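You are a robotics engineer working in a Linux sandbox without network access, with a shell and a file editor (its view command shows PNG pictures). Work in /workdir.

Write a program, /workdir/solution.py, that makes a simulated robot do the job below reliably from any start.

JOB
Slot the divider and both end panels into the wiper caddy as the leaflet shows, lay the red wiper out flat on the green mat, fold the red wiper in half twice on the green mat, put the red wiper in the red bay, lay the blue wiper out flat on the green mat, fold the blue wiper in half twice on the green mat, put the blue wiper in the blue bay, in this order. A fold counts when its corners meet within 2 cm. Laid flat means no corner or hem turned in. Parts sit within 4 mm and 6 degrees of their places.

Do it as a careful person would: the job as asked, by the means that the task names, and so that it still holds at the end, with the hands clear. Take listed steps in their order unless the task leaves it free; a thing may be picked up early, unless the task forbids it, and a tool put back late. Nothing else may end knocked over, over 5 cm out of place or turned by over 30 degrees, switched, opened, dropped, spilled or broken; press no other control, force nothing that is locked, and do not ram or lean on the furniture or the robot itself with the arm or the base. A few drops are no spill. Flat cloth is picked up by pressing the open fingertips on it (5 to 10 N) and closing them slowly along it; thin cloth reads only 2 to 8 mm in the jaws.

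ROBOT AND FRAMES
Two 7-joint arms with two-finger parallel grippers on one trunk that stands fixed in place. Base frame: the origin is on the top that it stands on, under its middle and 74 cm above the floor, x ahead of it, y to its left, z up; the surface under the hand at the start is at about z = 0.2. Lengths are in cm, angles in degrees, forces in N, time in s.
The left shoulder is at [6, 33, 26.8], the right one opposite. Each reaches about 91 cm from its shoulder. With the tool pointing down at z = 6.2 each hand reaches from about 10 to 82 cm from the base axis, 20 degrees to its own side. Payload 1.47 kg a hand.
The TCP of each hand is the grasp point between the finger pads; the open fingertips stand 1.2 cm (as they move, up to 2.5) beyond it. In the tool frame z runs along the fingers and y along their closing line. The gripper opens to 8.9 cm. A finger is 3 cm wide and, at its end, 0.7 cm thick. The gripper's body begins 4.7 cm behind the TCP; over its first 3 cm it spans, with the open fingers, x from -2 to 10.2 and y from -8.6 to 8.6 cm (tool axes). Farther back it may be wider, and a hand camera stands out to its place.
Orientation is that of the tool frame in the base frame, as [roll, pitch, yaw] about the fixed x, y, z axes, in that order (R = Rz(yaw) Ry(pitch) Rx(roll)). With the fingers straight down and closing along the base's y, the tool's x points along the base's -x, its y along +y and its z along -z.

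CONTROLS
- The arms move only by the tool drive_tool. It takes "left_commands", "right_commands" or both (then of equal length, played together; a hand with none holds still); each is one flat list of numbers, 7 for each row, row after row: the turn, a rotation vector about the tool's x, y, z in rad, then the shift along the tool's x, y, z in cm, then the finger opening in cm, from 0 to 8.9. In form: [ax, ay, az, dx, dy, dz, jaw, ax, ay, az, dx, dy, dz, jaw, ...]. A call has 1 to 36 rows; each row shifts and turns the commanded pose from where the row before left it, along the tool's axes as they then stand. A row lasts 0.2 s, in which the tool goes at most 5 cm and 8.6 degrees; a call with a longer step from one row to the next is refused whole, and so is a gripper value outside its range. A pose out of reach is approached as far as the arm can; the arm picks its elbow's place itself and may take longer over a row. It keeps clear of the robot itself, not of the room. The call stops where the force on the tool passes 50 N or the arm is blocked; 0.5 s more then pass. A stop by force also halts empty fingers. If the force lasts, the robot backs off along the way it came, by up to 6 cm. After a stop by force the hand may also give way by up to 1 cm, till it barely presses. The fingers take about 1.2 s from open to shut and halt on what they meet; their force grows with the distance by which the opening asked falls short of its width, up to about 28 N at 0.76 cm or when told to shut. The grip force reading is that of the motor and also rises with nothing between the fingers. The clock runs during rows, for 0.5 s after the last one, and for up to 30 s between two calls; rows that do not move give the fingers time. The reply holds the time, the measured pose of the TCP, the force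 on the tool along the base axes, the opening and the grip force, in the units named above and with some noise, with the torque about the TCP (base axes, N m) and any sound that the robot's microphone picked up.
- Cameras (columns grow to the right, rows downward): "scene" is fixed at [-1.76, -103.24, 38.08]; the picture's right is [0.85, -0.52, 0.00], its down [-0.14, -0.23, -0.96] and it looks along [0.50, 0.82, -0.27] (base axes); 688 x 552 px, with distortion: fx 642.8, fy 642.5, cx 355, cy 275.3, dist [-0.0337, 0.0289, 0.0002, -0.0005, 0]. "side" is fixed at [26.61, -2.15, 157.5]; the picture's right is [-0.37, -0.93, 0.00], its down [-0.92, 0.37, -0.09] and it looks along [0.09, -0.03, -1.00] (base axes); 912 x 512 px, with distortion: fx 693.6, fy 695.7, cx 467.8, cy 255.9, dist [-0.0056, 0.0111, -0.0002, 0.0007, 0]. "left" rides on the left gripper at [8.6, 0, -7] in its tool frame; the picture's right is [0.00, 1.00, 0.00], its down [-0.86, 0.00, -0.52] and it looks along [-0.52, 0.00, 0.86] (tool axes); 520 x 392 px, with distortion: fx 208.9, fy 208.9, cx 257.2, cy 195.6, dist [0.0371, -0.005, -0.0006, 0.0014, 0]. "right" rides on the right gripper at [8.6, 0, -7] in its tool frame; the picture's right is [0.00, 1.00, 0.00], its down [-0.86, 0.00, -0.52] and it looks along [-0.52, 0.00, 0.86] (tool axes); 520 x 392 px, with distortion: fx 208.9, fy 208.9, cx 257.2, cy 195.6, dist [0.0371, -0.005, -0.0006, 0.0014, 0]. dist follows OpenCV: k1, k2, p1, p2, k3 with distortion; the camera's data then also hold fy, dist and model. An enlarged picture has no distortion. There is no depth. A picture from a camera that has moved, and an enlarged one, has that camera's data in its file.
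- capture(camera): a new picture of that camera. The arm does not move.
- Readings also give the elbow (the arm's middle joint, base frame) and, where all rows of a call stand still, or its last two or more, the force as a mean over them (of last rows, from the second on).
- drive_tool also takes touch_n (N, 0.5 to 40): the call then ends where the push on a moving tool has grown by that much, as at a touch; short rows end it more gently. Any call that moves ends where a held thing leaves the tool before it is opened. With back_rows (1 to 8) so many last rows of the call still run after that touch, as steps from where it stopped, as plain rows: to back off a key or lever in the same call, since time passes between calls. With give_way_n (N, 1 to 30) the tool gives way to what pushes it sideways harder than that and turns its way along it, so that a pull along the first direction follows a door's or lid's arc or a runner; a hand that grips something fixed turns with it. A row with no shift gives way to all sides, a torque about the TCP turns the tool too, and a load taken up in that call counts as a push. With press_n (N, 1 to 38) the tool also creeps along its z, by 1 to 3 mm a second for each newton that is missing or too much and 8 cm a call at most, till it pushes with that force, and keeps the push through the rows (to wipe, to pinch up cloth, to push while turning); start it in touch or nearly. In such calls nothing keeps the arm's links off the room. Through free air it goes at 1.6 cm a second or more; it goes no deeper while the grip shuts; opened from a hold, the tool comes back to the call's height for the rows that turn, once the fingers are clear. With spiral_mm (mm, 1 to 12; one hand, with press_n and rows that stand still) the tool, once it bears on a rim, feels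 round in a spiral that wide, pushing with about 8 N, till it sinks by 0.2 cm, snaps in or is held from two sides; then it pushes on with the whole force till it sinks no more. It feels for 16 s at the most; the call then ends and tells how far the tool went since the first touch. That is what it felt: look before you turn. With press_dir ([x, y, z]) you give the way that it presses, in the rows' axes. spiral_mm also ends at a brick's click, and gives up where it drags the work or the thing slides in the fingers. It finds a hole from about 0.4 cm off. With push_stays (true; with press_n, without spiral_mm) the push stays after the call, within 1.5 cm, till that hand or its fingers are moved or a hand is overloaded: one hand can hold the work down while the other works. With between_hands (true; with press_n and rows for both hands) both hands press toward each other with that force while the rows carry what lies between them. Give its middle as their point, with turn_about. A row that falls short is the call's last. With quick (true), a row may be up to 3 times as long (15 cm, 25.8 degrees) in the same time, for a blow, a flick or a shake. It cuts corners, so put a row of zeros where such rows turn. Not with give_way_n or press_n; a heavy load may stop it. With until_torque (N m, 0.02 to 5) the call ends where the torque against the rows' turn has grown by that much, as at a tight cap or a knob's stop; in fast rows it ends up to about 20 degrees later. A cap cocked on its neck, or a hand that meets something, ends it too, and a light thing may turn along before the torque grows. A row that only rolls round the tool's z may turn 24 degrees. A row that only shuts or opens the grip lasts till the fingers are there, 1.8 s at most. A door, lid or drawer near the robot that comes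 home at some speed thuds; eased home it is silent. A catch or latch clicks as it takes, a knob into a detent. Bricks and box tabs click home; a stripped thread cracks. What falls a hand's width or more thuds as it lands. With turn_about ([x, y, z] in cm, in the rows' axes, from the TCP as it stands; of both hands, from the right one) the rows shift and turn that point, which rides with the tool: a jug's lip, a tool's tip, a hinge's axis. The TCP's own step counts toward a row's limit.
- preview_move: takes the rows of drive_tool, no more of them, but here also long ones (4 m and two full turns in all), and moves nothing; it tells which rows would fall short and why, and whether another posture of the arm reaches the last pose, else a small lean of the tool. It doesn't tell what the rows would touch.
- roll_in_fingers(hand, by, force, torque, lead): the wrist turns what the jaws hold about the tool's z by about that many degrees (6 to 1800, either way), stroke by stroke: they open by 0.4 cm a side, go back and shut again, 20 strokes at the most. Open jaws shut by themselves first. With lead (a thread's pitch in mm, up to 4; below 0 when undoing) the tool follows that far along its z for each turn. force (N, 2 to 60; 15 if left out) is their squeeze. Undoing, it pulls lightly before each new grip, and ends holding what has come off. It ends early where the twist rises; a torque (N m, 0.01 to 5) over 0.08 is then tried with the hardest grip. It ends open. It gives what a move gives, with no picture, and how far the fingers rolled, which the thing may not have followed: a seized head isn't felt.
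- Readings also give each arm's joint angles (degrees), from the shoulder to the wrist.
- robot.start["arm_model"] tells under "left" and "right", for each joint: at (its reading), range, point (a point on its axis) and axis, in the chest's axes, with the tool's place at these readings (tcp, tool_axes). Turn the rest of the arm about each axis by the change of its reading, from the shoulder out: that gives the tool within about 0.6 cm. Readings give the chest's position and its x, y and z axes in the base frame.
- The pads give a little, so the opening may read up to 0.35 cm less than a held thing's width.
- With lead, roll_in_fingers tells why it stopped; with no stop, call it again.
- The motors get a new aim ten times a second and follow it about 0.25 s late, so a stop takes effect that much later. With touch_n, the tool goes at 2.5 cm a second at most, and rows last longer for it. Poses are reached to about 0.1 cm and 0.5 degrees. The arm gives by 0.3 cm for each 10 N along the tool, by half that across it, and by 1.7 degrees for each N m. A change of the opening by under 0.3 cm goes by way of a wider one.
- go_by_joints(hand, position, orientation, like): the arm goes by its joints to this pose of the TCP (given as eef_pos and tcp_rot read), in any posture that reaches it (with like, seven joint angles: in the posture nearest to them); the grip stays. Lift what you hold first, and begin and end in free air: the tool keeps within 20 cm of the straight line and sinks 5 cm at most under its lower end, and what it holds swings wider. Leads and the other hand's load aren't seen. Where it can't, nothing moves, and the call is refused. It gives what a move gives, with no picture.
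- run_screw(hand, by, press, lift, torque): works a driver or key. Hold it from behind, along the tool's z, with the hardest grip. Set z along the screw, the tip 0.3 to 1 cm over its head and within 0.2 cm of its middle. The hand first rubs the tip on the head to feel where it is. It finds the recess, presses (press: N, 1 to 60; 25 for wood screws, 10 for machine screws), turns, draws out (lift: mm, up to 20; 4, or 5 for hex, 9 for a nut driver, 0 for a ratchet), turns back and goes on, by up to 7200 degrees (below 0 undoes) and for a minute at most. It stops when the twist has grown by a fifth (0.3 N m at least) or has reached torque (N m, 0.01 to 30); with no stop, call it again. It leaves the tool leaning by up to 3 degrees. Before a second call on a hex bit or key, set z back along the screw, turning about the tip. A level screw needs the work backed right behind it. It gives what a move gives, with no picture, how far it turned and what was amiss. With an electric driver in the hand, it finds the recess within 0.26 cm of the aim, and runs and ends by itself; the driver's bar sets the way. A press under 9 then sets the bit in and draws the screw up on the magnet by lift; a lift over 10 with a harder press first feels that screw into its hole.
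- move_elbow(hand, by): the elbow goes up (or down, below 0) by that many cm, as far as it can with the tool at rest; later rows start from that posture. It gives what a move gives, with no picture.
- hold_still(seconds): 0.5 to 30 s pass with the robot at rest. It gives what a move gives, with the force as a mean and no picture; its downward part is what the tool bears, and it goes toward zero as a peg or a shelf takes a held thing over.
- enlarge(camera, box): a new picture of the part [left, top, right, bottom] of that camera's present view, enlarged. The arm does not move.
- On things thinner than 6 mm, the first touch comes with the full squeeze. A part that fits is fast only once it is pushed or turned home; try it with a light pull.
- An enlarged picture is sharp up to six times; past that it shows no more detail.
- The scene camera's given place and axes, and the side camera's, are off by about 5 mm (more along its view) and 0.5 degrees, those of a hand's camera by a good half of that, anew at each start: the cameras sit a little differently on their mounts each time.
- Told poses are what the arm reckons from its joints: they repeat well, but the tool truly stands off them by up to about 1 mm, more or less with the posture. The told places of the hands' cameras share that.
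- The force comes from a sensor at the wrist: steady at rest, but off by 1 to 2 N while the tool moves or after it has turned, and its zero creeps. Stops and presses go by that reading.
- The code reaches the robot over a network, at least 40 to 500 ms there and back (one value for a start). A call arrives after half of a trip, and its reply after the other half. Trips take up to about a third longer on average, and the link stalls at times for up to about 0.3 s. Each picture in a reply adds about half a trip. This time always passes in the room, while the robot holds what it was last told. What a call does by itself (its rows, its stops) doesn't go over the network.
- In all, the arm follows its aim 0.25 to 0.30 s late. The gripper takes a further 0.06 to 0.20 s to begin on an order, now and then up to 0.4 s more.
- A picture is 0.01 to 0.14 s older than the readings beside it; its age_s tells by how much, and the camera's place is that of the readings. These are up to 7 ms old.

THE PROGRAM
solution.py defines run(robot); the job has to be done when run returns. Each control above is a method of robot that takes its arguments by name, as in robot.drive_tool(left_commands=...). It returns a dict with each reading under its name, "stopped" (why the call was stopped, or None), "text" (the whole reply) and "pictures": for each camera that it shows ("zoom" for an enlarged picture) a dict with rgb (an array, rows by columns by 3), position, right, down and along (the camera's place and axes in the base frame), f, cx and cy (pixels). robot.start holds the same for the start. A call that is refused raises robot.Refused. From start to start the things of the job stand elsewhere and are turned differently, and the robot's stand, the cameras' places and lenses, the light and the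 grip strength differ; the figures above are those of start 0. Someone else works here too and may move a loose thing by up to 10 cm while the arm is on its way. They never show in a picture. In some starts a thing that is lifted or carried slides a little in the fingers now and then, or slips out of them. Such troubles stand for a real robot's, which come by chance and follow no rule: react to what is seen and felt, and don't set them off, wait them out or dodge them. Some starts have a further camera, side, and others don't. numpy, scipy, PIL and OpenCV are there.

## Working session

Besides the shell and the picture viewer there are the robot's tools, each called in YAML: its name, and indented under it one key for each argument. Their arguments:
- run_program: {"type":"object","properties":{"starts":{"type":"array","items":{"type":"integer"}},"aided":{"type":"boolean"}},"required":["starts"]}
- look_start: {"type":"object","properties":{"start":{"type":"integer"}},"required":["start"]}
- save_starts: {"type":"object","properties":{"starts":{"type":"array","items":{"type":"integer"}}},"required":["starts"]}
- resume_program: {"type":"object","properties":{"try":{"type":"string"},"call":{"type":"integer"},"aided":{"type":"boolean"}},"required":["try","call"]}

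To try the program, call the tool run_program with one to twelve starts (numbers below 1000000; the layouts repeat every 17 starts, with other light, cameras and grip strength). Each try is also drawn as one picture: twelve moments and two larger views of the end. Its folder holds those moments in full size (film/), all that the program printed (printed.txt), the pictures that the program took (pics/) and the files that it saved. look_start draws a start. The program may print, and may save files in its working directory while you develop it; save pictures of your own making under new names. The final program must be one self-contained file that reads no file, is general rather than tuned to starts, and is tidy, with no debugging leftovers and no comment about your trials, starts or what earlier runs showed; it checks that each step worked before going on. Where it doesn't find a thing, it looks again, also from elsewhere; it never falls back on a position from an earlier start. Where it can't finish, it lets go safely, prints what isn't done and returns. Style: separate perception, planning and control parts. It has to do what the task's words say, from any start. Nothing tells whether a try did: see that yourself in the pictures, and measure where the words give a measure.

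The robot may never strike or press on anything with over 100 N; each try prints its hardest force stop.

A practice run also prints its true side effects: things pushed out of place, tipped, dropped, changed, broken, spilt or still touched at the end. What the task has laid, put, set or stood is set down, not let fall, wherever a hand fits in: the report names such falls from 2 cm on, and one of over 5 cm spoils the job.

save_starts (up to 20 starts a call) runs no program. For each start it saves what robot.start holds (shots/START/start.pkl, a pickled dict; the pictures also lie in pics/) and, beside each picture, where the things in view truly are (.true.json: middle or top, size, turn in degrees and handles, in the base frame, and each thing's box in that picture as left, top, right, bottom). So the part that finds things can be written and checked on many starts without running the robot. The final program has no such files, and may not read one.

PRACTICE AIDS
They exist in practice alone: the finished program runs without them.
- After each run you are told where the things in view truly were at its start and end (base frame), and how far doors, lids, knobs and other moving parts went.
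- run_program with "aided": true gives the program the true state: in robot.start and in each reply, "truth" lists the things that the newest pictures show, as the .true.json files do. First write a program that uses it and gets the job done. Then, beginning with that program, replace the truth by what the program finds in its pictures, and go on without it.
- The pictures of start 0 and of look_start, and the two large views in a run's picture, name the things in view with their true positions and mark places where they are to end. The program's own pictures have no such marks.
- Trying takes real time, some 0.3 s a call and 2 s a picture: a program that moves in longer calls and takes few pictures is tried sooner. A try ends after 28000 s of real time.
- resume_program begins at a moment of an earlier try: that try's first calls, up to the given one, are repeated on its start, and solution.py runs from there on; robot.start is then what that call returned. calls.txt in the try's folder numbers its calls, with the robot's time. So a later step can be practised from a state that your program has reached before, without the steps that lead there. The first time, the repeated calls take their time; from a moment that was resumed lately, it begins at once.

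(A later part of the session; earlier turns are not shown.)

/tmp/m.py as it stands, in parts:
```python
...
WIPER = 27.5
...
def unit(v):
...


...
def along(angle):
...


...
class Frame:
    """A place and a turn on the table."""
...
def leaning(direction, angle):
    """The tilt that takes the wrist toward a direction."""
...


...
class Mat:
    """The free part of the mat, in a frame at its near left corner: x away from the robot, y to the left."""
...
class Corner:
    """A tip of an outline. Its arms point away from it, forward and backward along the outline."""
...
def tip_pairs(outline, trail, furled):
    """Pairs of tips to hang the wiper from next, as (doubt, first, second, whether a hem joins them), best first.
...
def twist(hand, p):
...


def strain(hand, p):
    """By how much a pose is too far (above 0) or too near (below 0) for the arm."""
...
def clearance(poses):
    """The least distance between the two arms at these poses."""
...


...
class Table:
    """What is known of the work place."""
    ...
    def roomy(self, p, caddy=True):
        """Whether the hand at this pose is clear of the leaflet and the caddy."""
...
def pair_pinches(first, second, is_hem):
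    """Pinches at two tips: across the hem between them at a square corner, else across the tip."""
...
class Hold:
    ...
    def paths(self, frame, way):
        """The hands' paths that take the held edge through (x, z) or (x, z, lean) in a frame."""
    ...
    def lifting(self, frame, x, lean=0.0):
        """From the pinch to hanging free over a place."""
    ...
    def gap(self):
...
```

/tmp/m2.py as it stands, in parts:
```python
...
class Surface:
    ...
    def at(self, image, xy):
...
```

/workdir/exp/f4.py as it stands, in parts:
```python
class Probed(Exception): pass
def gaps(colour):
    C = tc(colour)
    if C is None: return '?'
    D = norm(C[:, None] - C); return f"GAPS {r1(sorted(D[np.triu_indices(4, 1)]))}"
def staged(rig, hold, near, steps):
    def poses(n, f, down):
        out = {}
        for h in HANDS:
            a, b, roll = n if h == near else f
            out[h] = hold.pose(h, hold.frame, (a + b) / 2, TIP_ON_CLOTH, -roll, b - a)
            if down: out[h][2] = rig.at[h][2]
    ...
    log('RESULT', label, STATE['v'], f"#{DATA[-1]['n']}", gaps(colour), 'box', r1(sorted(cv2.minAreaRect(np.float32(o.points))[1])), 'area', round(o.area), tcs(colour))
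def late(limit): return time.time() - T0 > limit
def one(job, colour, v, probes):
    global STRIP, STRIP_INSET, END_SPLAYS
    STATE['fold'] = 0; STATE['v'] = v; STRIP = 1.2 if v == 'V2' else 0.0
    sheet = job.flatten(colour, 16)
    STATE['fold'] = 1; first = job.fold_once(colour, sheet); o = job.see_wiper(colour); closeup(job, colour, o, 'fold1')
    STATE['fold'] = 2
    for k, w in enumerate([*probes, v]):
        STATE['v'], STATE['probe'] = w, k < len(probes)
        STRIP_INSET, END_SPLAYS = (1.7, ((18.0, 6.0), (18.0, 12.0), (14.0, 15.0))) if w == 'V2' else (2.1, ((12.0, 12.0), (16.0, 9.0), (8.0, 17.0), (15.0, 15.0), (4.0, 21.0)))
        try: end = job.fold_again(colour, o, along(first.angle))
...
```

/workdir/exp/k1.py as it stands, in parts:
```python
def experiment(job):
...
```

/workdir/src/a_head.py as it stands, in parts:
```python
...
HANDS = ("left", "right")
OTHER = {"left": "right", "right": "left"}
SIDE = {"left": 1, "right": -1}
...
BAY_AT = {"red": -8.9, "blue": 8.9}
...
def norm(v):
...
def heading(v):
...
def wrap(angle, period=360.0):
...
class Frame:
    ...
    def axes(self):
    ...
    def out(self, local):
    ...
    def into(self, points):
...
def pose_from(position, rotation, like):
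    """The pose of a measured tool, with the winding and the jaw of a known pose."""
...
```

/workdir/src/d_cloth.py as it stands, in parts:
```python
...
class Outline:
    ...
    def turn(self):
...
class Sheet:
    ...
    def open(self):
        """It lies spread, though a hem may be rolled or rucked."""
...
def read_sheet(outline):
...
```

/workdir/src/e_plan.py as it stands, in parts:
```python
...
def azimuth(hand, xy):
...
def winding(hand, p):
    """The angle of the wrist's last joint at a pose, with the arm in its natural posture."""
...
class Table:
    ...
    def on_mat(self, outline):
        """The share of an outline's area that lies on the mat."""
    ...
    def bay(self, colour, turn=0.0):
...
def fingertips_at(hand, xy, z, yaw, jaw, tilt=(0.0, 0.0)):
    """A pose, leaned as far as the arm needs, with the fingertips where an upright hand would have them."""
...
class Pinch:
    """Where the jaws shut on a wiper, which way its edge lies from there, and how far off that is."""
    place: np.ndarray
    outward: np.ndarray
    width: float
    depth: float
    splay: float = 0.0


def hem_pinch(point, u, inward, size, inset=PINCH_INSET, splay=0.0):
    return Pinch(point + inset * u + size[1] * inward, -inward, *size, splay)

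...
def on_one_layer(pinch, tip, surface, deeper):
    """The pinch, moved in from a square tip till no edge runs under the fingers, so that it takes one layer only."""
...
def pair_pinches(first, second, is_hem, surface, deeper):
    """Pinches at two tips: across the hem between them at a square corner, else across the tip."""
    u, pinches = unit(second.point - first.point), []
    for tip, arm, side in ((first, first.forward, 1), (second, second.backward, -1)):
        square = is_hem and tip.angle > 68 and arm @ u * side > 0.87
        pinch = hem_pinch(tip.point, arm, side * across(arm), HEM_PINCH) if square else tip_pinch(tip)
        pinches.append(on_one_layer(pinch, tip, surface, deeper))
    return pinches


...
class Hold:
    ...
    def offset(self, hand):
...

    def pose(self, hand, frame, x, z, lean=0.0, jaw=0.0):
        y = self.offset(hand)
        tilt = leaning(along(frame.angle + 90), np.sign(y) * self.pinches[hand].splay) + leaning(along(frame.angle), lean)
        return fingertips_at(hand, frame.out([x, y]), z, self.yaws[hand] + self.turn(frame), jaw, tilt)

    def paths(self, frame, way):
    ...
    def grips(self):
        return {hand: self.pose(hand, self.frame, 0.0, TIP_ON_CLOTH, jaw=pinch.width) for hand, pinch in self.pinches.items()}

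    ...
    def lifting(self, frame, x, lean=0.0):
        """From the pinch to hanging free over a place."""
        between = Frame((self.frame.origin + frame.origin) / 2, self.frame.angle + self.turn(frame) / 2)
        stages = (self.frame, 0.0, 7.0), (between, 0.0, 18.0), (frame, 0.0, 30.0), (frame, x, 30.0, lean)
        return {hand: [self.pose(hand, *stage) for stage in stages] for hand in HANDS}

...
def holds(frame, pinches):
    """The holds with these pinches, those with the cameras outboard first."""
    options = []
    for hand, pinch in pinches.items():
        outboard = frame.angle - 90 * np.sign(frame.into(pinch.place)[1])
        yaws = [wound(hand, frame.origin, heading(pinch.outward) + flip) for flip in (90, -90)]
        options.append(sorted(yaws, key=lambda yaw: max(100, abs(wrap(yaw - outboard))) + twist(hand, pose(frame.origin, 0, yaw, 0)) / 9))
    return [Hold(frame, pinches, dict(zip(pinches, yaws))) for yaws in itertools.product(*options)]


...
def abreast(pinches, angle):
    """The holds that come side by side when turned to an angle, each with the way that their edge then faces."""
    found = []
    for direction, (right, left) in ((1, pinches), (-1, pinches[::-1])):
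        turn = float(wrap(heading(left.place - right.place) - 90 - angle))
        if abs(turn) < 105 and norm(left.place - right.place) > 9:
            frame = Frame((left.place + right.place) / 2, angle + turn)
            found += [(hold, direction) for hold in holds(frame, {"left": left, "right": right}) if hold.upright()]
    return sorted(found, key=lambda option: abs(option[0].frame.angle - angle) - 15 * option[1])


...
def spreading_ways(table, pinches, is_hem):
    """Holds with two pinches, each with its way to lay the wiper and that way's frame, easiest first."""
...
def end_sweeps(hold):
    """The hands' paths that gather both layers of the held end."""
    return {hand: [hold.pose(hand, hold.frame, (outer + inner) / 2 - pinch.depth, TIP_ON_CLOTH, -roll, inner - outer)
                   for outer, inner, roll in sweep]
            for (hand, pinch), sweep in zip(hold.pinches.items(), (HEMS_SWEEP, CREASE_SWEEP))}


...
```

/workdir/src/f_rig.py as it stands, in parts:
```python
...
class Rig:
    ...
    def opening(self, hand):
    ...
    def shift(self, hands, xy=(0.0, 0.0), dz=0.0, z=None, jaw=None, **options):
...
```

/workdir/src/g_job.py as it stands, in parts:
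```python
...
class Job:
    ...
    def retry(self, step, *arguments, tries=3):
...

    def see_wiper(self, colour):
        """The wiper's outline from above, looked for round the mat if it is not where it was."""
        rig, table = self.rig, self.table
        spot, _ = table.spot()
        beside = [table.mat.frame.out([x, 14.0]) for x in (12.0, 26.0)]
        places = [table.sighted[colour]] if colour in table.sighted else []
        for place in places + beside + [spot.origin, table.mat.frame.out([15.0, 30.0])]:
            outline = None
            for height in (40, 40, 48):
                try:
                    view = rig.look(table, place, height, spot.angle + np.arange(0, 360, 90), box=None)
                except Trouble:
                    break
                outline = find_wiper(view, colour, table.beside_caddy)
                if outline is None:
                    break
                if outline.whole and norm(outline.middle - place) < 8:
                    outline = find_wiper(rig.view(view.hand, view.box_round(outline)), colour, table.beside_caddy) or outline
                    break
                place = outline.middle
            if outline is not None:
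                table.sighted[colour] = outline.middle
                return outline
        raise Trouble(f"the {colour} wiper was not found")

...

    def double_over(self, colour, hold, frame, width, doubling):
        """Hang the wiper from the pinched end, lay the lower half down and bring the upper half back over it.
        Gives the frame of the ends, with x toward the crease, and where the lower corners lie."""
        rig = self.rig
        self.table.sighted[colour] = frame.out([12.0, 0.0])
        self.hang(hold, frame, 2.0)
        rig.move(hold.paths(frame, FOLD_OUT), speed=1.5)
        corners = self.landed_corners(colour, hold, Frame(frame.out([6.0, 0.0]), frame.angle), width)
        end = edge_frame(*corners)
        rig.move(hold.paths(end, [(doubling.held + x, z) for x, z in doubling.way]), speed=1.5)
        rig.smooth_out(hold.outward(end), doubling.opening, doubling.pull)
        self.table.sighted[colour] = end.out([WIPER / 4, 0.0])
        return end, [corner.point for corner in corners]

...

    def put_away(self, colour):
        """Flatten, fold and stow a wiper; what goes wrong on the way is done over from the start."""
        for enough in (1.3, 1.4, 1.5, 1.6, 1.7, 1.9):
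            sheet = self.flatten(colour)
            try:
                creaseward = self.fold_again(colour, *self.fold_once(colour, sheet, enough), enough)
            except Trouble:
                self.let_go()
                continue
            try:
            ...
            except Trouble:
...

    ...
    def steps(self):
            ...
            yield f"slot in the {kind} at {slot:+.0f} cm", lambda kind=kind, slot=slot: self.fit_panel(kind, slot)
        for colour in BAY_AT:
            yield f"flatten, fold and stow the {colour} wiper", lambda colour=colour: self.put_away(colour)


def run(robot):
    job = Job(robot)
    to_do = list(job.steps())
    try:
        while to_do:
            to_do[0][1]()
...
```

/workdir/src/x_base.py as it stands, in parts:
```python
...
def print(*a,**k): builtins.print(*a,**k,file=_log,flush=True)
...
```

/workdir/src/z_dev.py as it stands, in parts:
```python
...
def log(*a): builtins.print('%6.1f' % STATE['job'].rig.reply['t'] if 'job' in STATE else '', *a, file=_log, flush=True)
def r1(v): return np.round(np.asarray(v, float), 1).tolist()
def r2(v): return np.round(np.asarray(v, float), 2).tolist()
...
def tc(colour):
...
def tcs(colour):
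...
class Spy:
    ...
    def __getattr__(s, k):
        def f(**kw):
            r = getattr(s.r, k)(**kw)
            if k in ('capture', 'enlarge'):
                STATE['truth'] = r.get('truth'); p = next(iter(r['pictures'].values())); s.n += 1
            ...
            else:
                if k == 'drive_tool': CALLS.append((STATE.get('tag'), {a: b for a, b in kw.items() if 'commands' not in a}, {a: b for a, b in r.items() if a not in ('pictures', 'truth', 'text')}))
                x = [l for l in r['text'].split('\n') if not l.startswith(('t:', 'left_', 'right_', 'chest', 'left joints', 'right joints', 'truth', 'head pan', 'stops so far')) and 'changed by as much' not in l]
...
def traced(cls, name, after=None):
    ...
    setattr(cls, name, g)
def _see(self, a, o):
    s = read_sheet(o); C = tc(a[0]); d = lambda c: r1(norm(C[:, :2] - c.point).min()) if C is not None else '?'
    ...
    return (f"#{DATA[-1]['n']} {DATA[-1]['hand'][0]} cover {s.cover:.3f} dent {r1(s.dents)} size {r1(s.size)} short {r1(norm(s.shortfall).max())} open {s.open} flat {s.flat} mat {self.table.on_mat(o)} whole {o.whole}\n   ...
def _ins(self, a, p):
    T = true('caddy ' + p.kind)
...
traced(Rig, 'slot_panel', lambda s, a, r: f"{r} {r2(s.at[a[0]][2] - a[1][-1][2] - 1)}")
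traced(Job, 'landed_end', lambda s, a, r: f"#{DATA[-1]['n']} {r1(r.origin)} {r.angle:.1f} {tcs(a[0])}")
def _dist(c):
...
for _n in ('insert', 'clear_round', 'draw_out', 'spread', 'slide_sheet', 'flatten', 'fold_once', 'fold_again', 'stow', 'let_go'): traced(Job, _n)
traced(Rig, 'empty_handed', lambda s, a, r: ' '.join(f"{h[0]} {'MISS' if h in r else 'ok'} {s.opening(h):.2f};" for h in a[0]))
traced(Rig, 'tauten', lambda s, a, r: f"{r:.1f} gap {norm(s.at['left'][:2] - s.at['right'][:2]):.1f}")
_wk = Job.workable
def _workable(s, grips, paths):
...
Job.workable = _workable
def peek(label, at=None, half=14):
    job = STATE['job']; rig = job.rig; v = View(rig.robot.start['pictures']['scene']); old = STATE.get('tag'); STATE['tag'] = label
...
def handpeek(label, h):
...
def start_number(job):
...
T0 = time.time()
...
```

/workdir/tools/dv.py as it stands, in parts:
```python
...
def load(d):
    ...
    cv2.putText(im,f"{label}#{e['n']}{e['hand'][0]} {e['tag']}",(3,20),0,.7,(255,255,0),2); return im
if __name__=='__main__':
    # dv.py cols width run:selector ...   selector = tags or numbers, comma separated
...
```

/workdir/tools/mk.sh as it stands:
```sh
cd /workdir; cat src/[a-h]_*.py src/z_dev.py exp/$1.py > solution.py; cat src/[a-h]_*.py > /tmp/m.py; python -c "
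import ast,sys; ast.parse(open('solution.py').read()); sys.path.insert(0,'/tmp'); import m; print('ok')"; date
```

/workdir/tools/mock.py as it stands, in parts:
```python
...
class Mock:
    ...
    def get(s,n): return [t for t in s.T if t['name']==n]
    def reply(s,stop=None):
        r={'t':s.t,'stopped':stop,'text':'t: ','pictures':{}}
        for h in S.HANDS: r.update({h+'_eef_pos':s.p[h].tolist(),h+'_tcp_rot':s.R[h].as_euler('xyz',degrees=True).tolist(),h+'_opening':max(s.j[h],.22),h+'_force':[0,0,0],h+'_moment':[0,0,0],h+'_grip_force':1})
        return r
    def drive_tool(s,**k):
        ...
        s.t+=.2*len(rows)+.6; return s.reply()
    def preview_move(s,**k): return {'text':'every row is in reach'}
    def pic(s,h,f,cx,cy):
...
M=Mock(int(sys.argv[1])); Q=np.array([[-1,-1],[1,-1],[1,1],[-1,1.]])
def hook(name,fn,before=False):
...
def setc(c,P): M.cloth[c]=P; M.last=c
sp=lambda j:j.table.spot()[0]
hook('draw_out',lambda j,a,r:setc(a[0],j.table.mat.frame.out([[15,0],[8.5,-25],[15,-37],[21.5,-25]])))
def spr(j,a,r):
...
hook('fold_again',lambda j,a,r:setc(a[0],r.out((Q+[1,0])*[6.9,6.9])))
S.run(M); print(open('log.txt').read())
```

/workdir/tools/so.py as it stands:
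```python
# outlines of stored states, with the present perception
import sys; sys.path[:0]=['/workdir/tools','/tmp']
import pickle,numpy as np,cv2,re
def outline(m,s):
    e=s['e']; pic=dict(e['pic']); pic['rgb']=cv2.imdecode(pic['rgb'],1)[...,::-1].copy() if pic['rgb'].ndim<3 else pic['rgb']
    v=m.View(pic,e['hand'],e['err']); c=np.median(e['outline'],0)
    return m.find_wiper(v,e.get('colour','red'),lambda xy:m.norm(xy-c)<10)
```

```bash
cd /workdir && python - <<'E'
p='src/g_job.py'; s=open(p).read()
def rep(a,b):
    global s
    assert s.count(a)==1,(s.count(a),a); s=s.replace(a,b)
rep('''        for colour in BAY_AT:
            yield f"flatten''','''        yield "measure the cleared mat", lambda: self.retry(self.look_over_mat)
        for colour in BAY_AT:
            yield f"flatten''')
open(p,'w').write(s)

p='src/z_dev.py'; s=open(p).read()
a=s.index('def _see(self'); b=s.index('def _ins(')
s=s[:a]+'''def gaps(colour):
    C = tc(colour)
    if C is None: return 'GAPS ?'
    D = norm(C[:, None] - C); return f"GAPS {r1(sorted(D[np.triu_indices(4, 1)]))}"
def _see(self, a, o):
    s = read_sheet(o); past = STATE.get('past')
    DATA[-1].update(outline=o.points, colour=a[0], trail=past and past.trail, stage=STATE.get('stage'), end=STATE.get('end'))
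    return (f"#{DATA[-1]['n']} {DATA[-1]['hand'][0]} cover {s.cover:.3f} fault {s.fault:.1f} dent {r1(s.dents)} ruck {r2(s.rucks)} size {r1(s.size)} mat {self.table.on_mat(o):.2f}\\n         {tcs(a[0])}")
'''+s[b:]
a=s.index("traced(Job, 'landed_end'"); b=s.index("traced(Rig, 'empty_handed'")
s=s[:a]+'''def _off(p):
    C = tc(STATE['colour']); return r1(norm(C[:, :2] - p).min()) if C is not None else '?'
traced(Job, 'landed_corners', lambda s, a, r: f"#{DATA[-1]['n']} {r1([c.point for c in r])} off {[_off(c.point) for c in r]}")
traced(Job, 'choose_fold', lambda s, a, r: f"frame {r1(r[1].origin)} {r[1].angle:.0f} {({h: (p.splay, round(winding(h, r[0].grips()[h]))) for h, p in r[0].pinches.items()})}")
traced(Job, 'stroke', lambda s, a, r: f"{r} {[(r1(p), r1(d)) for p, d in a[0]]}")
traced(Job, 'bay_content', lambda s, a, r: f"RESULT bay #{DATA[-1]['n']} {r and r1(cv2.minAreaRect(np.float32(r.points))[1])} {r and r1(np.abs(s.table.bay(a[0]).into(r.points)).max(0))} {gaps(a[0])} {tcs(a[0])}")
traced(Job, 'find_caddy_again', lambda s, a, r: f"{r2(s.table.caddy.origin)} {s.table.caddy.angle:.1f}")
def before(cls, name, fn):
    f = getattr(cls, name)
    def g(self, *a, **k): fn(self, *a); return f(self, *a, **k)
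    setattr(cls, name, g)
before(Job, 'lay_from_pair', lambda s, c, P, hem, past: log(f"  pair {'H' if hem else 'D'} at {r1([p.place for p in P])} off {[_off(p.place) for p in P]} w {[p.width for p in P]} lays {past.hem_lays}"))
before(Job, 'slide', lambda s, c, sheet, past: STATE.update(past=past))
before(Job, 'flatten', lambda s, c: STATE.update(past=None, colour=c, stage=0, end=None))
before(Job, 'true_up', lambda s, c, end, landed, *a: STATE.update(end=(end.origin, end.angle, landed)))
before(Job, 'fold_once', lambda s, *a: STATE.update(stage=1))
before(Job, 'fold_again', lambda s, *a: STATE.update(stage=2))
before(Job, 'stow', lambda s, *a: STATE.update(stage=3))
before(Job, 'hang', lambda s, hold, frame, most, *a: log('   hang turn', round(hold.turn(frame)), r1(a)))
_rs = read_stack
def read_stack(outline, landed, frame):
    k = _rs(outline, landed, frame); C = tc(STATE['colour']); t = ''
    if C is not None:
        C = C[norm(C[:, :2] - landed) < 7]; C = C[np.argsort(C[:, 2])]; t = r1(np.c_[(C[:, :2] - landed) @ frame.axes.T, C[:, 2]])
    log(f"  stack{STATE['stage']} spread {k.spread:.1f} upper {r1((k.upper - landed) @ frame.axes.T)} outer {r1((k.outer - landed) @ frame.axes.T)} size {r1(np.ptp(frame.into(outline.points), axis=0))} true {t} {gaps(STATE['colour'])}")
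    return k
for _n in ('insert', 'clear_round', 'lay_from_tip', 'flatten', 'fold_once', 'fold_again', 'true_up', 'stow', 'unstow', 'let_go'): traced(Job, _n)
'''+s[b:]
a=s.index("_wk = Job.workable"); b=s.index("def peek(")
s=s[:a]+s[b:]
rep("""                if k == 'drive_tool': CALLS""","""                if k == 'go_by_joints': log('      joints', kw['hand'][0], r1(r[kw['hand'] + '_joint angles']), f"{r['t'] - STATE['job'].rig.reply['t']:.1f}s")
                if k == 'drive_tool': CALLS""")
rep("""            r = getattr(s.r, k)(**kw)
""","""            try: r = getattr(s.r, k)(**kw)
            except s.Refused as e: log('      REFUSED', k, str(e)[:150]); raise
""")
rep('''def run(robot):
    job = STATE['job'] = Job(Spy(robot)); t0 = time.time()
    try: experiment(job)
    except Exception: log(traceback.format_exc())
''','''def late(limit): return time.time() - T0 > limit
_init = Job.__init__
def __init(self, robot): STATE['job'] = self; _init(self, robot)
Job.__init__ = __init
_run = run
def run(robot):
    t0 = time.time()
    try: _run(Spy(robot))
    except Exception: log(traceback.format_exc())
''')
open(p,'w').write(s)

p='tools/mock.py'; s=open(p).read()
rep("""h+'_grip_force':1})
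""","""h+'_grip_force':1,h+'_joint angles':[0,0,0,0,0,0,float(S.wrap(S.SIDE[h]*(S.pose_from(s.p[h],s.R[h],np.zeros(7))[3]-S.azimuth(h,s.p[h]))-180))]})
""")
rep("""    def preview_move""","""    def go_by_joints(s,hand,position,orientation,like):
        s.p[hand]=np.array(position); s.R[hand]=R.from_euler('xyz',orientation,degrees=True); s.t+=4; return s.reply()
    def preview_move""")
a=s.index("hook('draw_out'"); b=s.index("S.run(M)")
s=s[:a]+'''hook('lay_from_tip',lambda j,a,r:setc(a[0],j.table.mat.frame.out([[15,0],[8.5,-25],[15,-37],[21.5,-25]])))
def spr(j,a,r):
    if not r: return
    n=M.stage[a[0]]; M.stage[a[0]]+=1
    setc(a[0],sp(j).out([[[-9,0],[9,-18],[9,18]],Q*[12.5,13.75]+[-4,0] if a[0]=='red' else Q*[13.75,12.6]][min(n,1)]))
hook('lay_from_pair',spr)
def sl(j,a,r):
    if r: setc(a[0],j.table.sighted[a[0]]+Q*13.75)
hook('slide',sl)
hook('landed_corners',lambda j,a,r:setc(a[0],a[2].out((Q+[1,0])*[7,a[3]/2])),True)
hook('double_over',lambda j,a,r:setc(a[0],r[0].out((Q+[1,0])*[6.9,a[3]/2]-[float(os.environ.get('OV',0)),0])))
hook('stow',lambda j,a,r:setc(a[0],j.table.bay(a[0]).out(Q*(7 if not os.environ.get('BAD') else 8.8))))
hook('unstow',lambda j,a,r:setc(a[0],sp(j).out(Q*7)))
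'''+s[b:]
open(p,'w').write(s)
E
cat > exp/g1.py <<'E'
LIMIT = 3300
def _late(s, *a):
    if late(LIMIT) and STATE.get('stage') == 0: raise TimeoutError
before(Job, 'see_wiper', _late)
def _variant(s, colour):
    global HEMS_SWEEP, CREASE_SWEEP, SECOND_FOLD
    n = start_number(s) + (colour == 'blue')
    if n % 2:
        HEMS_SWEEP, CREASE_SWEEP = ((-0.6, 3.7, 3.2), (1.8, 3.7, 5.0), (3.7, 3.7, 6.0)), ((0.6, 3.9, 0.0), (2.2, 3.9, 0.0), (3.7, 3.7, 0.0))
        SECOND_FOLD = replace(SECOND_FOLD, held=3.4, opening=4.6)
    else:
        HEMS_SWEEP, CREASE_SWEEP = ((-0.6, 4.8, 3.2), (2.4, 4.8, 5.0), (4.8, 4.8, 6.0)), ((0.8, 4.8, 0.0), (2.8, 4.8, 0.0), (4.8, 4.8, 0.0))
        SECOND_FOLD = replace(SECOND_FOLD, held=4.5, opening=5.7)
    log('VARIANT', colour, 'short' if n % 2 else 'long')
before(Job, 'put_away', _variant)
def _lifted(s, colour, hold, frame, width, doubling):
    if STATE['stage'] == 2:
        h = next(iter(hold.pinches)); s.rig.shift(HANDS, z=7.0, speed=2.0); handpeek('lifted', h); C = tc(colour)
        if C is not None:
            C = C[np.argsort(norm(C[:, :2] - s.rig.at[h][:2]))[:2]]
            log('  LIFT', 'hem', r2(s.rig.opening(h)), 'crease', r2(s.rig.opening(OTHER[h])), 'corners', r1(np.c_[hold.frame.into(C[:, :2]), C[:, 2]]), 'gap', r1(norm(C[0] - C[1])))
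before(Job, 'double_over', _lifted)
def _iron(s, outward, width, pull):
    if STATE['stage'] == 2: handpeek('down', next(iter(outward))); log('     ', gaps(STATE['colour']))
before(Rig, 'smooth_out', _iron)
E
sh tools/mk.sh g1 && cat > tools/mockf.sh <<'E'
for s in "$@"; do echo "== $s"; python tools/mock.py $s | sed -n '/VARIANT/,$p' | grep -vE "unseen$|empty_handed|tauten|GAPS \?$" | cut -c1-${W:-150} | sed -E 's/ +/ /g; s/, /,/g' | head -${N:-70}; done
E
time sh tools/mockf.sh 0
```

```text
ok
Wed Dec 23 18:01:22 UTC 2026
== 0
 177.6 VARIANT red long
 177.6 > flatten red
 184.0 see_wiper #17 l cover 0.249 fault 16.5 dent [0.1,4.2,0.1,2.2] ruck [0.0,0.0,0.0,0.0] size [7.0,17.1] mat 0.00
 184.0 > lay_from_tip red
 209.6 see_wiper #19 l cover 0.321 fault 14.9 dent [0.1,6.5,0.1,6.5] ruck [0.0,0.0,0.0,0.0] size [0.0,37.1] mat 1.00
 209.6 pair D at [[36.4,10.2],[36.4,-20.3]] off ['?','?'] w [4.4,4.4] lays 0
 220.2 hang turn 0 [-17.8,8.0]
 242.4 see_wiper #21 r cover 0.431 fault 14.7 dent [0.1,0.1,0.2,4.3] ruck [0.0,0.0,0.0,0.0] size [10.8,29.0] mat 0.99
 242.4 pair H at [[30.4,-0.9],[43.9,-16.9]] off ['?','?'] w [4.2,4.4] lays 0
 242.4 pair H at [[43.9,13.3],[30.4,-2.8]] off ['?','?'] w [4.4,4.2] lays 0
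 242.4 pair H at [[30.4,-0.9],[43.9,-16.9]] off ['?','?'] w [4.2,4.4] lays 0
 242.4 pair H at [[43.9,13.3],[30.4,-2.8]] off ['?','?'] w [4.4,4.2] lays 0
 242.4 > lay_from_tip red
 243.4 joints r [0.0,0.0,0.0,0.0,0.0,0.0,-38.0] 4.0s
 273.6 see_wiper #23 r cover 0.321 fault 14.9 dent [0.2,6.5,0.0,6.5] ruck [1.0,0.0,1.0,0.0] size [0.0,37.2] mat 1.00
 273.6 pair D at [[36.4,-20.4],[36.5,10.2]] off ['?','?'] w [4.4,4.4] lays 0
 284.2 hang turn 0 [-17.8,8.0]
 306.4 see_wiper #25 r cover 0.911 fault 2.0 dent [0.2,0.1,0.1,0.1] ruck [0.0,0.0,0.0,0.0] size [25.0,27.6] mat 0.93
 315.0 stroke True [([21.7,9.9],[-2.1,0.3]),([21.7,-13.6],[-2.1,-0.3])]
 321.8 see_wiper #27 r cover 1.003 fault 0.1 dent [0.0,0.0,0.1,0.1] ruck [0.0,0.0,0.0,0.0] size [27.5,27.6] mat 0.81
 322.8 joints r [0.0,0.0,0.0,0.0,0.0,0.0,-61.5] 4.0s
 337.6 stroke True [([41.6,-13.7],[6.6,-0.8]),([41.6,9.8],[6.6,0.8])]
 344.0 see_wiper #29 r cover 1.002 fault 0.2 dent [0.1,0.2,0.0,0.1] ruck [0.01,0.0,0.0,0.0] size [27.6,27.5] mat 1.00
 344.0 > fold_once red 1.3
 345.0 joints r [0.0,0.0,0.0,0.0,0.0,0.0,133.8] 4.0s
 349.0 choose_fold frame [23.0,-1.8] 0 {'left': (0.0,139),'right': (0.0,134)}
 359.6 hang turn 0 []
 372.6 landed_corners #31 [[29.1,11.9],[28.9,-15.5]] off ['?','?']
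 381.2 > true_up red 0.7 1.3
 387.6 see_wiper #33 r cover 0.505 fault 10.9 dent [0.1,0.1,0.1,0.1] ruck [0.0,0.0,0.0,0.0] size [13.9,27.6] mat 1.00
 387.6 > fold_again red 1.3
 388.6 joints l [0.0,0.0,0.0,0.0,0.0,0.0,-136.4] 4.0s
 392.6 joints r [0.0,0.0,0.0,0.0,0.0,0.0,50.6] 4.0s
 396.6 choose_fold frame [35.8,12.0] -90 {'left': (12.0,-136),'right': (12.0,51)}
 413.0 hang turn 0 []
 426.0 landed_corners #36 [[42.6,6.0],[29.0,6.2]] off ['?','?']
 433.0 > true_up red 1.1 1.3
 440.2 see_wiper #39 r cover 0.252 fault 16.5 dent [0.0,0.0,0.0,0.1] ruck [0.0,0.0,0.0,0.0] size [13.7,13.8] mat 1.00
 440.2 > stow red
 444.4 find_caddy_again [41.5,-41.0] 0.0
 448.2 see_wiper #42 l cover 0.252 fault 16.5 dent [0.1,0.1,0.1,0.0] ruck [0.0,0.0,0.0,0.0] size [13.8,13.8] mat 1.00
 478.2 joints r [0.0,0.0,0.0,0.0,0.0,0.0,-119.3] 4.0s
 484.4 VARIANT blue short
 484.4 > flatten blue
 490.8 see_wiper #46 l cover 0.251 fault 16.5 dent [0.2,4.2,0.3,2.3] ruck [0.0,0.0,0.0,0.0] size [6.9,17.2] mat 0.00
 490.8 > lay_from_tip blue
 493.2 joints l [0.0,0.0,0.0,0.0,0.0,0.0,12.2] 4.0s
 525.4 see_wiper #48 l cover 0.322 fault 14.9 dent [0.2,6.5,0.1,6.5] ruck [0.04,0.0,0.0,0.0] size [0.0,37.2] mat 1.00
 525.4 pair D at [[36.4,-20.4],[36.4,10.2]] off ['?','?'] w [4.4,4.4] lays 0
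 526.2 joints r [0.0,0.0,0.0,0.0,0.0,0.0,22.4] 4.0s
 540.4 hang turn 0 [-17.8,8.0]
 562.4 see_wiper #50 r cover 0.432 fault 14.7 dent [0.1,0.1,0.2,5.2] ruck [0.0,0.0,0.0,0.0] size [10.2,29.2] mat 0.99
 562.4 pair H at [[43.9,13.3],[30.5,-2.7]] off ['?','?'] w [4.4,4.2] lays 0
 562.4 pair H at [[30.5,-1.0],[43.9,-16.9]] off ['?','?'] w [4.2,4.4] lays 0
 562.4 pair H at [[43.9,13.3],[30.5,-2.7]] off ['?','?'] w [4.4,4.2] lays 0
 562.4 pair H at [[30.5,-1.0],[43.9,-16.9]] off ['?','?'] w [4.2,4.4] lays 0
 562.4 > lay_from_tip blue
 563.4 joints r [0.0,0.0,0.0,0.0,0.0,0.0,-37.2] 4.0s
 593.6 see_wiper #52 r cover 0.323 fault 14.9 dent [0.1,6.5,0.0,6.5] ruck [0.02,0.0,1.0,0.0] size [0.0,37.2] mat 1.00
 593.6 pair D at [[36.4,-20.4],[36.4,10.3]] off ['?','?'] w [4.4,4.4] lays 0
 604.2 hang turn 0 [-17.8,8.0]
 626.2 see_wiper #54 r cover 0.922 fault 1.7 dent [0.1,0.0,0.1,0.1] ruck [0.0,0.0,0.0,0.01] size [27.5,25.3] mat 1.00
 635.2 stroke True [([24.4,8.7],[-3.0,0.4]),([24.4,-12.5],[-3.0,-0.4])]
 642.0 see_wiper #56 r cover 1.007 fault 0.2 dent [0.0,0.1,0.1,0.2] ruck [0.0,0.0,0.0,0.0] size [27.6,27.6] mat 0.92
 643.0 joints r [0.0,0.0,0.0,0.0,0.0,0.0,-63.5] 4.0s
 656.2 stroke True [([44.7,-13.7],[3.5,-0.4]),([44.7,9.8],[3.5,0.4])]
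 662.6 see_wiper #58 r cover 1.006 fault 0.1 dent [0.0,0.1,0.0,0.1] ruck [0.01,0.0,0.0,0.0] size [27.6,27.5] mat 1.00
 662.6 > fold_once blue 1.3
 663.6 joints r [0.0,0.0,0.0,0.0,0.0,0.0,133.8] 4.0s
 667.6 choose_fold frame [23.0,-1.8] 0 {'left': (0.0,139),'right': (0.0,134)}
real	0m17.681s
user	0m13.431s
sys	0m0.530s
```

```bash
cd /workdir && cat > /tmp/t2.py <<'E'
import sys; sys.path[:0]=['/tmp']
import numpy as np,m
from m import *
np.set_printoptions(precision=1,suppress=True,linewidth=200)
def table(cx,cy,room=15.2):
    return Table(Frame(np.array([cx,cy]),0.),Mat(Frame(np.array([cx-20,cy+54.5]),0.),(np.array([2*room,0.]),np.array([0,1.]))))
def tri(spot,P):
    P=spot.out(P); cs=[]
    for k in range(len(P)): cs.append(Corner(0,P[k],unit(P[(k+1)%len(P)]-P[k]),unit(P[k-1]-P[k]),1.,0.))
    return cs
def why(T,pinches,hem):
    out=[]
    for hold,way,spot in spreading_ways(T,pinches,hem):
        (x,_,lean),spread=way[0],max(0,(24 if hem else 32)-hold.gap())/2
        g,l,la=hold.grips(),hold.lifting(spot,x,lean),replace(hold,spread=spread).paths(spot,way)
        P={h:[g[h],*l[h],*la[h]] for h in HANDS}
        tw=max(twist(h,p) for h in HANDS for p in P[h]); ro=all(T.roomy(p) for h in HANDS for p in P[h]); cl=min(clearance(dict(zip(P,s))) for s in zip(*P.values())); st=max(abs(strain(h,p)) for h in HANDS for p in P[h])
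        out.append((round(tw),ro,round(cl,1),round(st,1),round(hold.frame.angle),[round(winding(h,g[h])) for h in HANDS],[round(winding(h,P[h][-1])) for h in HANDS]))
    return out
if __name__=='__main__':
  for cx,cy in ((41.5,-41),(41.5,-6),(41.5,-16),(36.5,-31),(36.5,-11),(36.5,-51),(41.5,-26),(41.5,-51)):
    T=table(cx,cy); spot,_=T.spot(1.4*WIPER); cs=tri(spot,[[-9,0],[9,-18],[9,18]]); row=[]
    for a,b in ((0,1),(2,0)):
        o=why(T,pair_pinches(cs[a],cs[b],True,None,0),True); ok=[x[0] for x in o if x[1] and x[2]>2.4 and x[3]==0]; row.append(min(ok,default=None))
        if (cx,cy)==(41.5,-41): print(*o[:8],sep='\n'); print()
    print(cx,cy,row)
E
python /tmp/t2.py
```

```text
(238, True, np.float64(8.1), 0.0, 40, [-167, -7], [-210, 68])
(238, True, np.float64(8.1), 0.0, 40, [-167, -187], [-210, -112])
(68, True, np.float64(1.2), 0.0, 40, [13, -7], [-30, 68])
(187, True, np.float64(1.2), 0.0, 40, [13, -187], [-30, -112])
(238, True, np.float64(8.1), 0.0, 40, [-167, -7], [-213, 65])
(238, True, np.float64(8.1), 0.0, 40, [-167, -187], [-213, -115])
(65, True, np.float64(1.2), 0.0, 40, [13, -7], [-33, 65])
(187, True, np.float64(1.2), 0.0, 40, [13, -187], [-33, -115])

(242, True, np.float64(9.4), 0.0, -40, [11, -180], [73, -214])
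(73, True, np.float64(1.2), 0.0, -40, [11, 0], [73, -34])
(242, True, np.float64(9.4), 0.0, -40, [-169, -180], [-107, -214])
(169, True, np.float64(1.2), 0.0, -40, [-169, 0], [-107, -34])
(242, True, np.float64(9.4), 0.0, -40, [11, -180], [70, -218])
(70, True, np.float64(1.2), 0.0, -40, [11, 0], [70, -38])
(242, True, np.float64(9.4), 0.0, -40, [-169, -180], [-110, -218])
(169, True, np.float64(1.2), 0.0, -40, [-169, 0], [-110, -38])

41.5 -41 [238, 242]
41.5 -6 [149, None]
41.5 -16 [168, None]
36.5 -31 [238, None]
36.5 -11 [164, None]
36.5 -51 [226, 172]
41.5 -26 [246, None]
41.5 -51 [229, 166]
```

```bash
cd /workdir && python - <<'E'
p='src/e_plan.py'; s=open(p).read()
def rep(a,b):
    global s
    assert s.count(a)==1,(s.count(a),a); s=s.replace(a,b)
rep('''        y = self.offset(hand)
        tilt = leaning(along(frame.angle + 90), np.sign(y) * self.pinches[hand].splay) + leaning(along(frame.angle), lean)
''','''        y, sideways = self.offset(hand), along(self.yaws[hand] + self.turn(frame))
        tilt = leaning(sideways, np.sign(y * sideways @ frame.axes[1]) * self.pinches[hand].splay) + leaning(frame.axes[0], lean)
''')
rep('''    for direction, (right, left) in ((1, pinches), (-1, pinches[::-1])):
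        turn''','''    for splay, direction in itertools.product((0.0, 10.0, 17.0), (1, -1)):
        right, left = (replace(pinch, splay=splay) for pinch in pinches[::direction])
        turn''')
rep('''    return sorted(found, key=lambda option: abs(option[0].frame.angle - angle) - 15 * option[1])''','''    return sorted(found, key=lambda option: abs(option[0].frame.angle - angle) - 15 * option[1] + 3 * option[0].pinches["left"].splay)''')
open(p,'w').write(s)
E
sh tools/mk.sh g1; python /tmp/t2.py | tail -8
cat > /tmp/t3.py <<'E'
import sys; sys.path[:0]=['/workdir/tools','/tmp']
import pickle,numpy as np,m,re
from m import *
from so import outline
from t2 import table,why
S=pickle.load(open('/tmp/S.pkl','rb'))
CY=[-41,-6,-16,-36,-31,-31,-11,-51,-36,-51,-46,-46,-26,-41,-46,-31,-36]
res=[]
for s in S:
    if not s['run'].startswith('029') or not s['act'] or s['act'][0] not in 'KDH': continue
    n=int(s['run'].split('start')[1])%17; T=table(36.5 if n in(4,6,7,9) else 41.5,CY[n]); o=outline(m,s)
    if o is None or read_sheet(o).open: continue
    pairs=tip_pairs(o,s['e']['trail'],{'K':'tip','D':'ends','H':'hem'}[s['act'][0]]); row=[]
    for _,a,b,hem in pairs[:2]:
        w=why(T,pair_pinches(a,b,hem,o.surface,0),hem); ok=[x[0] for x in w if x[1] and x[2]>2.4 and x[3]==0]; row.append(min(ok,default=999))
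    res.append(row); print(f"s{n}#{s['n']}{s['act'][0]}{row}",end=' ',flush=True)
print(); r=np.array([x[0] for x in res if x]); print(len(res),len(r),(r<163).mean(),(r<174).mean(),(r<999).mean())
E
cd /tmp && time python t3.py
```

```text
ok
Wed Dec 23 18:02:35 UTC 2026
41.5 -41 [187, 169]
41.5 -6 [149, 193]
41.5 -16 [161, 210]
36.5 -31 [173, 175]
36.5 -11 [164, 201]
36.5 -51 [224, 156]
41.5 -26 [171, 185]
41.5 -51 [219, 160]
s0#19K[64] s0#21D[224, 145] s0#34H[119, 243] s0#37H[67, 999] s0#39H[70, 244] s1#31K[34] s1#33D[70, 96] s1#35K[68] s1#37D[78, 999] s1#41K[98] s1#43D[999, 59] s1#45H[87, 98] s2#20K[77] s2#22D[96, 123] s3#22K[46] s3#24D[137, 178] s3#26K[168, 56] s3#28D[162, 162] s3#30H[61, 133] s4#19K[90] s4#21D[132, 242] s4#26K[] s4#28K[45] s4#30D[224, 228] s4#32H[] s4#35H[] s4#38K[95] s4#40D[130, 174] s4#42H[154] s5#20K[55] s5#22D[180, 999] s5#24K[127, 47] s5#26D[183, 147] s5#28D[95, 247] s5#30D[129] s5#34H[84, 141] s5#36H[999, 130] s6#24K[87] s6#26D[86, 156] s6#28H[83, 179] s6#30H[270, 94] s6#37K[999, 84] s6#39D[165, 103] s6#41H[] s6#43H[999, 81] s9#20K[57] s9#22D[117, 156] s12#19K[71] s12#22D[106, 111] s12#24H[243, 999] s12#27H[116, 101] s12#29H[] s12#33D[999, 166] s12#35H[255] s12#37D[225, 235] s12#39K[55] s12#41D[149, 97] s12#43K[55] s12#45D[128, 238] s12#51K[54] s12#53D[170, 240] s14#23K[38] s14#25D[999, 999] s14#27H[65, 49] s16#19K[92] s16#21D[105, 119] s16#42H[67, 999] s16#44H[125, 157] s16#46H[72, 999] 
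69 64 0.734375 0.78125 0.90625
real	1m23.158s
user	1m20.387s
sys	0m0.478s
```

```bash
cd /tmp && cat > t4.py <<'E'
exec(open('/tmp/t3.py').read().split('res=[]')[0])
for s in S:
    if not s['run'].startswith('029'): continue
    n=int(s['run'].split('start')[1])%17
    if (n,s['n']) not in ((0,21),(4,30),(1,43),(14,25),(5,22),(12,33)): continue
    T=table(36.5 if n in(4,6,7,9) else 41.5,CY[n]); o=outline(m,s)
    _,a,b,hem=tip_pairs(o,s['e']['trail'],{'K':'tip','D':'ends','H':'hem'}[s['act'][0]])[0]
    P=pair_pinches(a,b,hem,o.surface,0); print(n,s['n'],[(p.place,round(heading(p.outward)),p.width) for p in P],'spot',T.spot()[0].origin)
    w=why(T,P,hem); 
    for x in sorted(w[:len(w)//4],key=lambda x:x[0])[:4]: print('    ',x[0],x[1],float(x[2]),x[3:])
E
python t4.py
```

```text
0 21 [(array([31.9, -6.9]), -138, 4.2), (array([ 45.6, -22.6]), -54, 4.4)] spot [36.7 -1.8]
     63 True 1.2 (0.0, 41, [9, -22], [-34, 56])
     63 False 3.6 (0.0, 41, [9, -21], [-35, 55])
     63 False 5.5 (0.0, 41, [9, -21], [-35, 54])
     234 True 5.5 (0.0, 41, [9, 159], [-35, 234])
1 43 [(array([37.7, 18.5]), -129, 4.2), (array([44.1, 12.5]), -75, 4.4)] spot [36.7 25.8]
4 30 [(array([32.4,  1.6]), -135, 4.2), (array([ 39.9, -14.1]), -125, 4.2)] spot [31.7  0.8]
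     115 True 0.4 (0.0, 25, [5, -115], [-9, -55])
     116 True 0.9 (0.0, 25, [5, -116], [-9, -56])
     116 True 2.0 (np.float64(0.1), 25, [5, -116], [-9, -57])
     123 False 6.6 (np.float64(0.1), 25, [5, 64], [-9, 123])
5 22 [(array([47.4, 14.9]), 130, 4.2), (array([34.5,  0.1]), 139, 4.2)] spot [36.7  0.8]
     117 True -4.2 (0.0, -41, [-117, 0], [-47, -36])
     117 True -0.8 (0.0, -41, [-117, 0], [-48, -37])
     117 True 2.0 (0.0, -41, [-117, 0], [-48, -37])
     132 False 7.3 (0.0, -41, [63, 0], [132, -37])
12 33 [(array([46.2, 21.9]), 126, 4.4), (array([38.8,  8.1]), 139, 4.2)] spot [36.7  5.8]
     107 False 2.6 (0.0, -28, [51, 3], [107, -17])
     107 False 5.3 (0.0, -28, [51, 3], [107, -17])
     108 False -1.1 (0.0, -28, [52, 3], [108, -17])
     128 True -1.4 (0.0, -28, [-128, 3], [-72, -17])
14 25 [(array([40.9, -4.6]), -156, 4.2), (array([ 48.6, -23. ]), -147, 4.2)] spot [36.7 -6.8]
     110 False -3.5 (0.0, 23, [-19, -110], [-28, -59])
     111 False -0.4 (0.0, 23, [-19, -111], [-28, -60])
     111 False 2.4 (0.0, 23, [-19, -111], [-29, -60])
     120 False 7.5 (0.0, 23, [-19, 69], [-28, 120])
```

```bash
cd /workdir && python - <<'E'
p='src/e_plan.py'; s=open(p).read()
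def rep(a,b):
    global s
    assert s.count(a)==1,(s.count(a),a); s=s.replace(a,b)
rep('''    """Where the jaws shut on a wiper, which way its edge lies from there, and how far off that is."""''','''    """Where the jaws shut on a wiper, which way its edge lies from there, and how far off that is.
    The hand leans away from the other one by its splay, and turns by its skew once the wiper is up."""''')
rep('''    splay: float = 0.0


def hem_pinch''','''    splay: float = 0.0
    skew: float = 0.0


def hem_pinch''')
rep('''        pinches.append(on_one_layer(pinch, tip, surface, deeper))''','''        pinch.skew = float(wrap(heading(u) - 90 - heading(pinch.outward))) if is_hem else 0.0
        pinches.append(on_one_layer(pinch, tip, surface, deeper))''')
rep('''    def pose(self, hand, frame, x, z, lean=0.0, jaw=0.0):
        y, sideways = self.offset(hand), along(self.yaws[hand] + self.turn(frame))
        tilt = leaning(sideways, np.sign(y * sideways @ frame.axes[1]) * self.pinches[hand].splay) + leaning(frame.axes[0], lean)
        return fingertips_at(hand, frame.out([x, y]), z, self.yaws[hand] + self.turn(frame), jaw, tilt)
''','''    def pose(self, hand, frame, x, z, lean=0.0, raised=1.0, jaw=0.0):
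        pinch, y = self.pinches[hand], self.offset(hand)
        yaw = self.yaws[hand] + self.turn(frame) + raised * pinch.skew
        tilt = leaning(along(yaw), np.sign(y * along(yaw) @ frame.axes[1]) * pinch.splay) + leaning(frame.axes[0], lean)
        return fingertips_at(hand, frame.out([x, y]), z, yaw, jaw, tilt)
''')
rep('''TIP_ON_CLOTH, jaw=pinch.width) for hand, pinch''','''TIP_ON_CLOTH, raised=0.0, jaw=pinch.width) for hand, pinch''')
rep('''(self.frame, 0.0, 7.0), (between, 0.0, 18.0), (frame''','''(self.frame, 0.0, 7.0, 0.0, 0.0), (between, 0.0, 18.0, 0.0, 0.5), (frame''')
rep('''TIP_ON_CLOTH, -roll, inner - outer)''','''TIP_ON_CLOTH, -roll, jaw=inner - outer)''')
rep('''        options.append(sorted(yaws, key=lambda yaw: max(100, abs(wrap(yaw - outboard))) + twist''','''        options.append(sorted(yaws, key=lambda yaw: max(100, abs(wrap(yaw + pinch.skew - outboard))) + twist''')
open(p,'w').write(s)
E
sh tools/mk.sh g1; python /tmp/t2.py | tail -8; cd /tmp; python t3.py; python t4.py
```

```text
ok
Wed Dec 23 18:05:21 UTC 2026
41.5 -41 [187, 169]
41.5 -6 [149, 260]
41.5 -16 [161, 276]
36.5 -31 [173, 175]
36.5 -11 [164, 268]
36.5 -51 [226, 171]
41.5 -26 [171, 185]
41.5 -51 [229, 160]
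s0#19K[64] s0#21D[237, 135] s0#34H[124, 244] s0#37H[67, 999] s0#39H[67, 244] s1#31K[34] s1#33D[85, 96] s1#35K[68] s1#37D[128, 999] s1#41K[98] s1#43D[999, 74] s1#45H[87, 107] s2#20K[77] s2#22D[102, 123] s3#22K[46] s3#24D[131, 178] s3#26K[168, 56] s3#28D[163, 163] s3#30H[66, 131] s4#19K[90] s4#21D[139, 232] s4#26K[] s4#28K[45] s4#30D[229, 230] s4#32H[] s4#35H[] s4#38K[95] s4#40D[139, 174] s4#42H[143] s5#20K[55] s5#22D[180, 999] s5#24K[129, 47] s5#26D[183, 147] s5#28D[125, 243] s5#30D[131] s5#34H[84, 140] s5#36H[999, 131] s6#24K[87] s6#26D[86, 156] s6#28H[97, 225] s6#30H[268, 94] s6#37K[999, 84] s6#39D[165, 87] s6#41H[] s6#43H[999, 94] s9#20K[57] s9#22D[117, 156] s12#19K[71] s12#22D[120, 127] s12#24H[246, 999] s12#27H[127, 223] s12#29H[] s12#33D[238, 166] s12#35H[258] s12#37D[228, 251] s12#39K[55] s12#41D[149, 135] s12#43K[55] s12#45D[139, 231] s12#51K[54] s12#53D[170, 244] s14#23K[38] s14#25D[999, 999] s14#27H[73, 70] s16#19K[92] s16#21D[105, 131] s16#42H[68, 999] s16#44H[138, 138] s16#46H[72, 999] 
69 64 0.71875 0.78125 0.921875
0 21 [(array([31.9, -6.9]), -138, 4.2), (array([ 45.6, -22.6]), -54, 4.4)] spot [36.7 -1.8]
     134 False 3.6 (0.0, 41, [9, -21], [-29, 134])
     134 False 5.5 (0.0, 41, [9, -21], [-29, 134])
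     135 True 1.2 (0.0, 41, [9, -22], [-29, 135])
     237 True 8.0 (0.0, 41, [-171, -22], [-209, 135])
1 43 [(array([37.7, 18.5]), -129, 4.2), (array([44.1, 12.5]), -75, 4.4)] spot [36.7 25.8]
4 30 [(array([32.4,  1.6]), -135, 4.2), (array([ 39.9, -14.1]), -125, 4.2)] spot [31.7  0.8]
     115 True -2.0 (0.0, 25, [5, -115], [-14, -40])
     116 True -1.4 (0.0, 25, [5, -116], [-14, -41])
     116 True 0.5 (0.0, 25, [5, -116], [-14, -41])
     139 False 3.9 (0.0, 25, [5, 64], [-14, 139])
5 22 [(array([47.4, 14.9]), 130, 4.2), (array([34.5,  0.1]), 139, 4.2)] spot [36.7  0.8]
     117 True -4.7 (0.0, -41, [-117, 0], [-39, -35])
     117 True -1.0 (0.0, -41, [-117, 0], [-39, -36])
     117 True 1.9 (0.0, -41, [-117, 0], [-40, -36])
     140 False 10.2 (0.0, -41, [63, 0], [140, -36])
12 33 [(array([46.2, 21.9]), 126, 4.4), (array([38.8,  8.1]), 139, 4.2)] spot [36.7  5.8]
     128 True -4.1 (0.0, -28, [-128, 3], [-47, -29])
     129 True -4.9 (0.0, -28, [-129, 3], [-48, -30])
     129 True -2.1 (0.0, -28, [-129, 3], [-48, -30])
     132 False 2.6 (0.0, -28, [51, 3], [132, -30])
14 25 [(array([40.9, -4.6]), -156, 4.2), (array([ 48.6, -23. ]), -147, 4.2)] spot [36.7 -6.8]
     110 False -4.5 (0.0, 23, [-19, -110], [-29, -48])
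     111 False -0.7 (0.0, 23, [-19, -111], [-30, -49])
     111 False 2.2 (0.0, 23, [-19, -111], [-30, -49])
     131 False 7.5 (0.0, 23, [-19, 69], [-30, 131])
```

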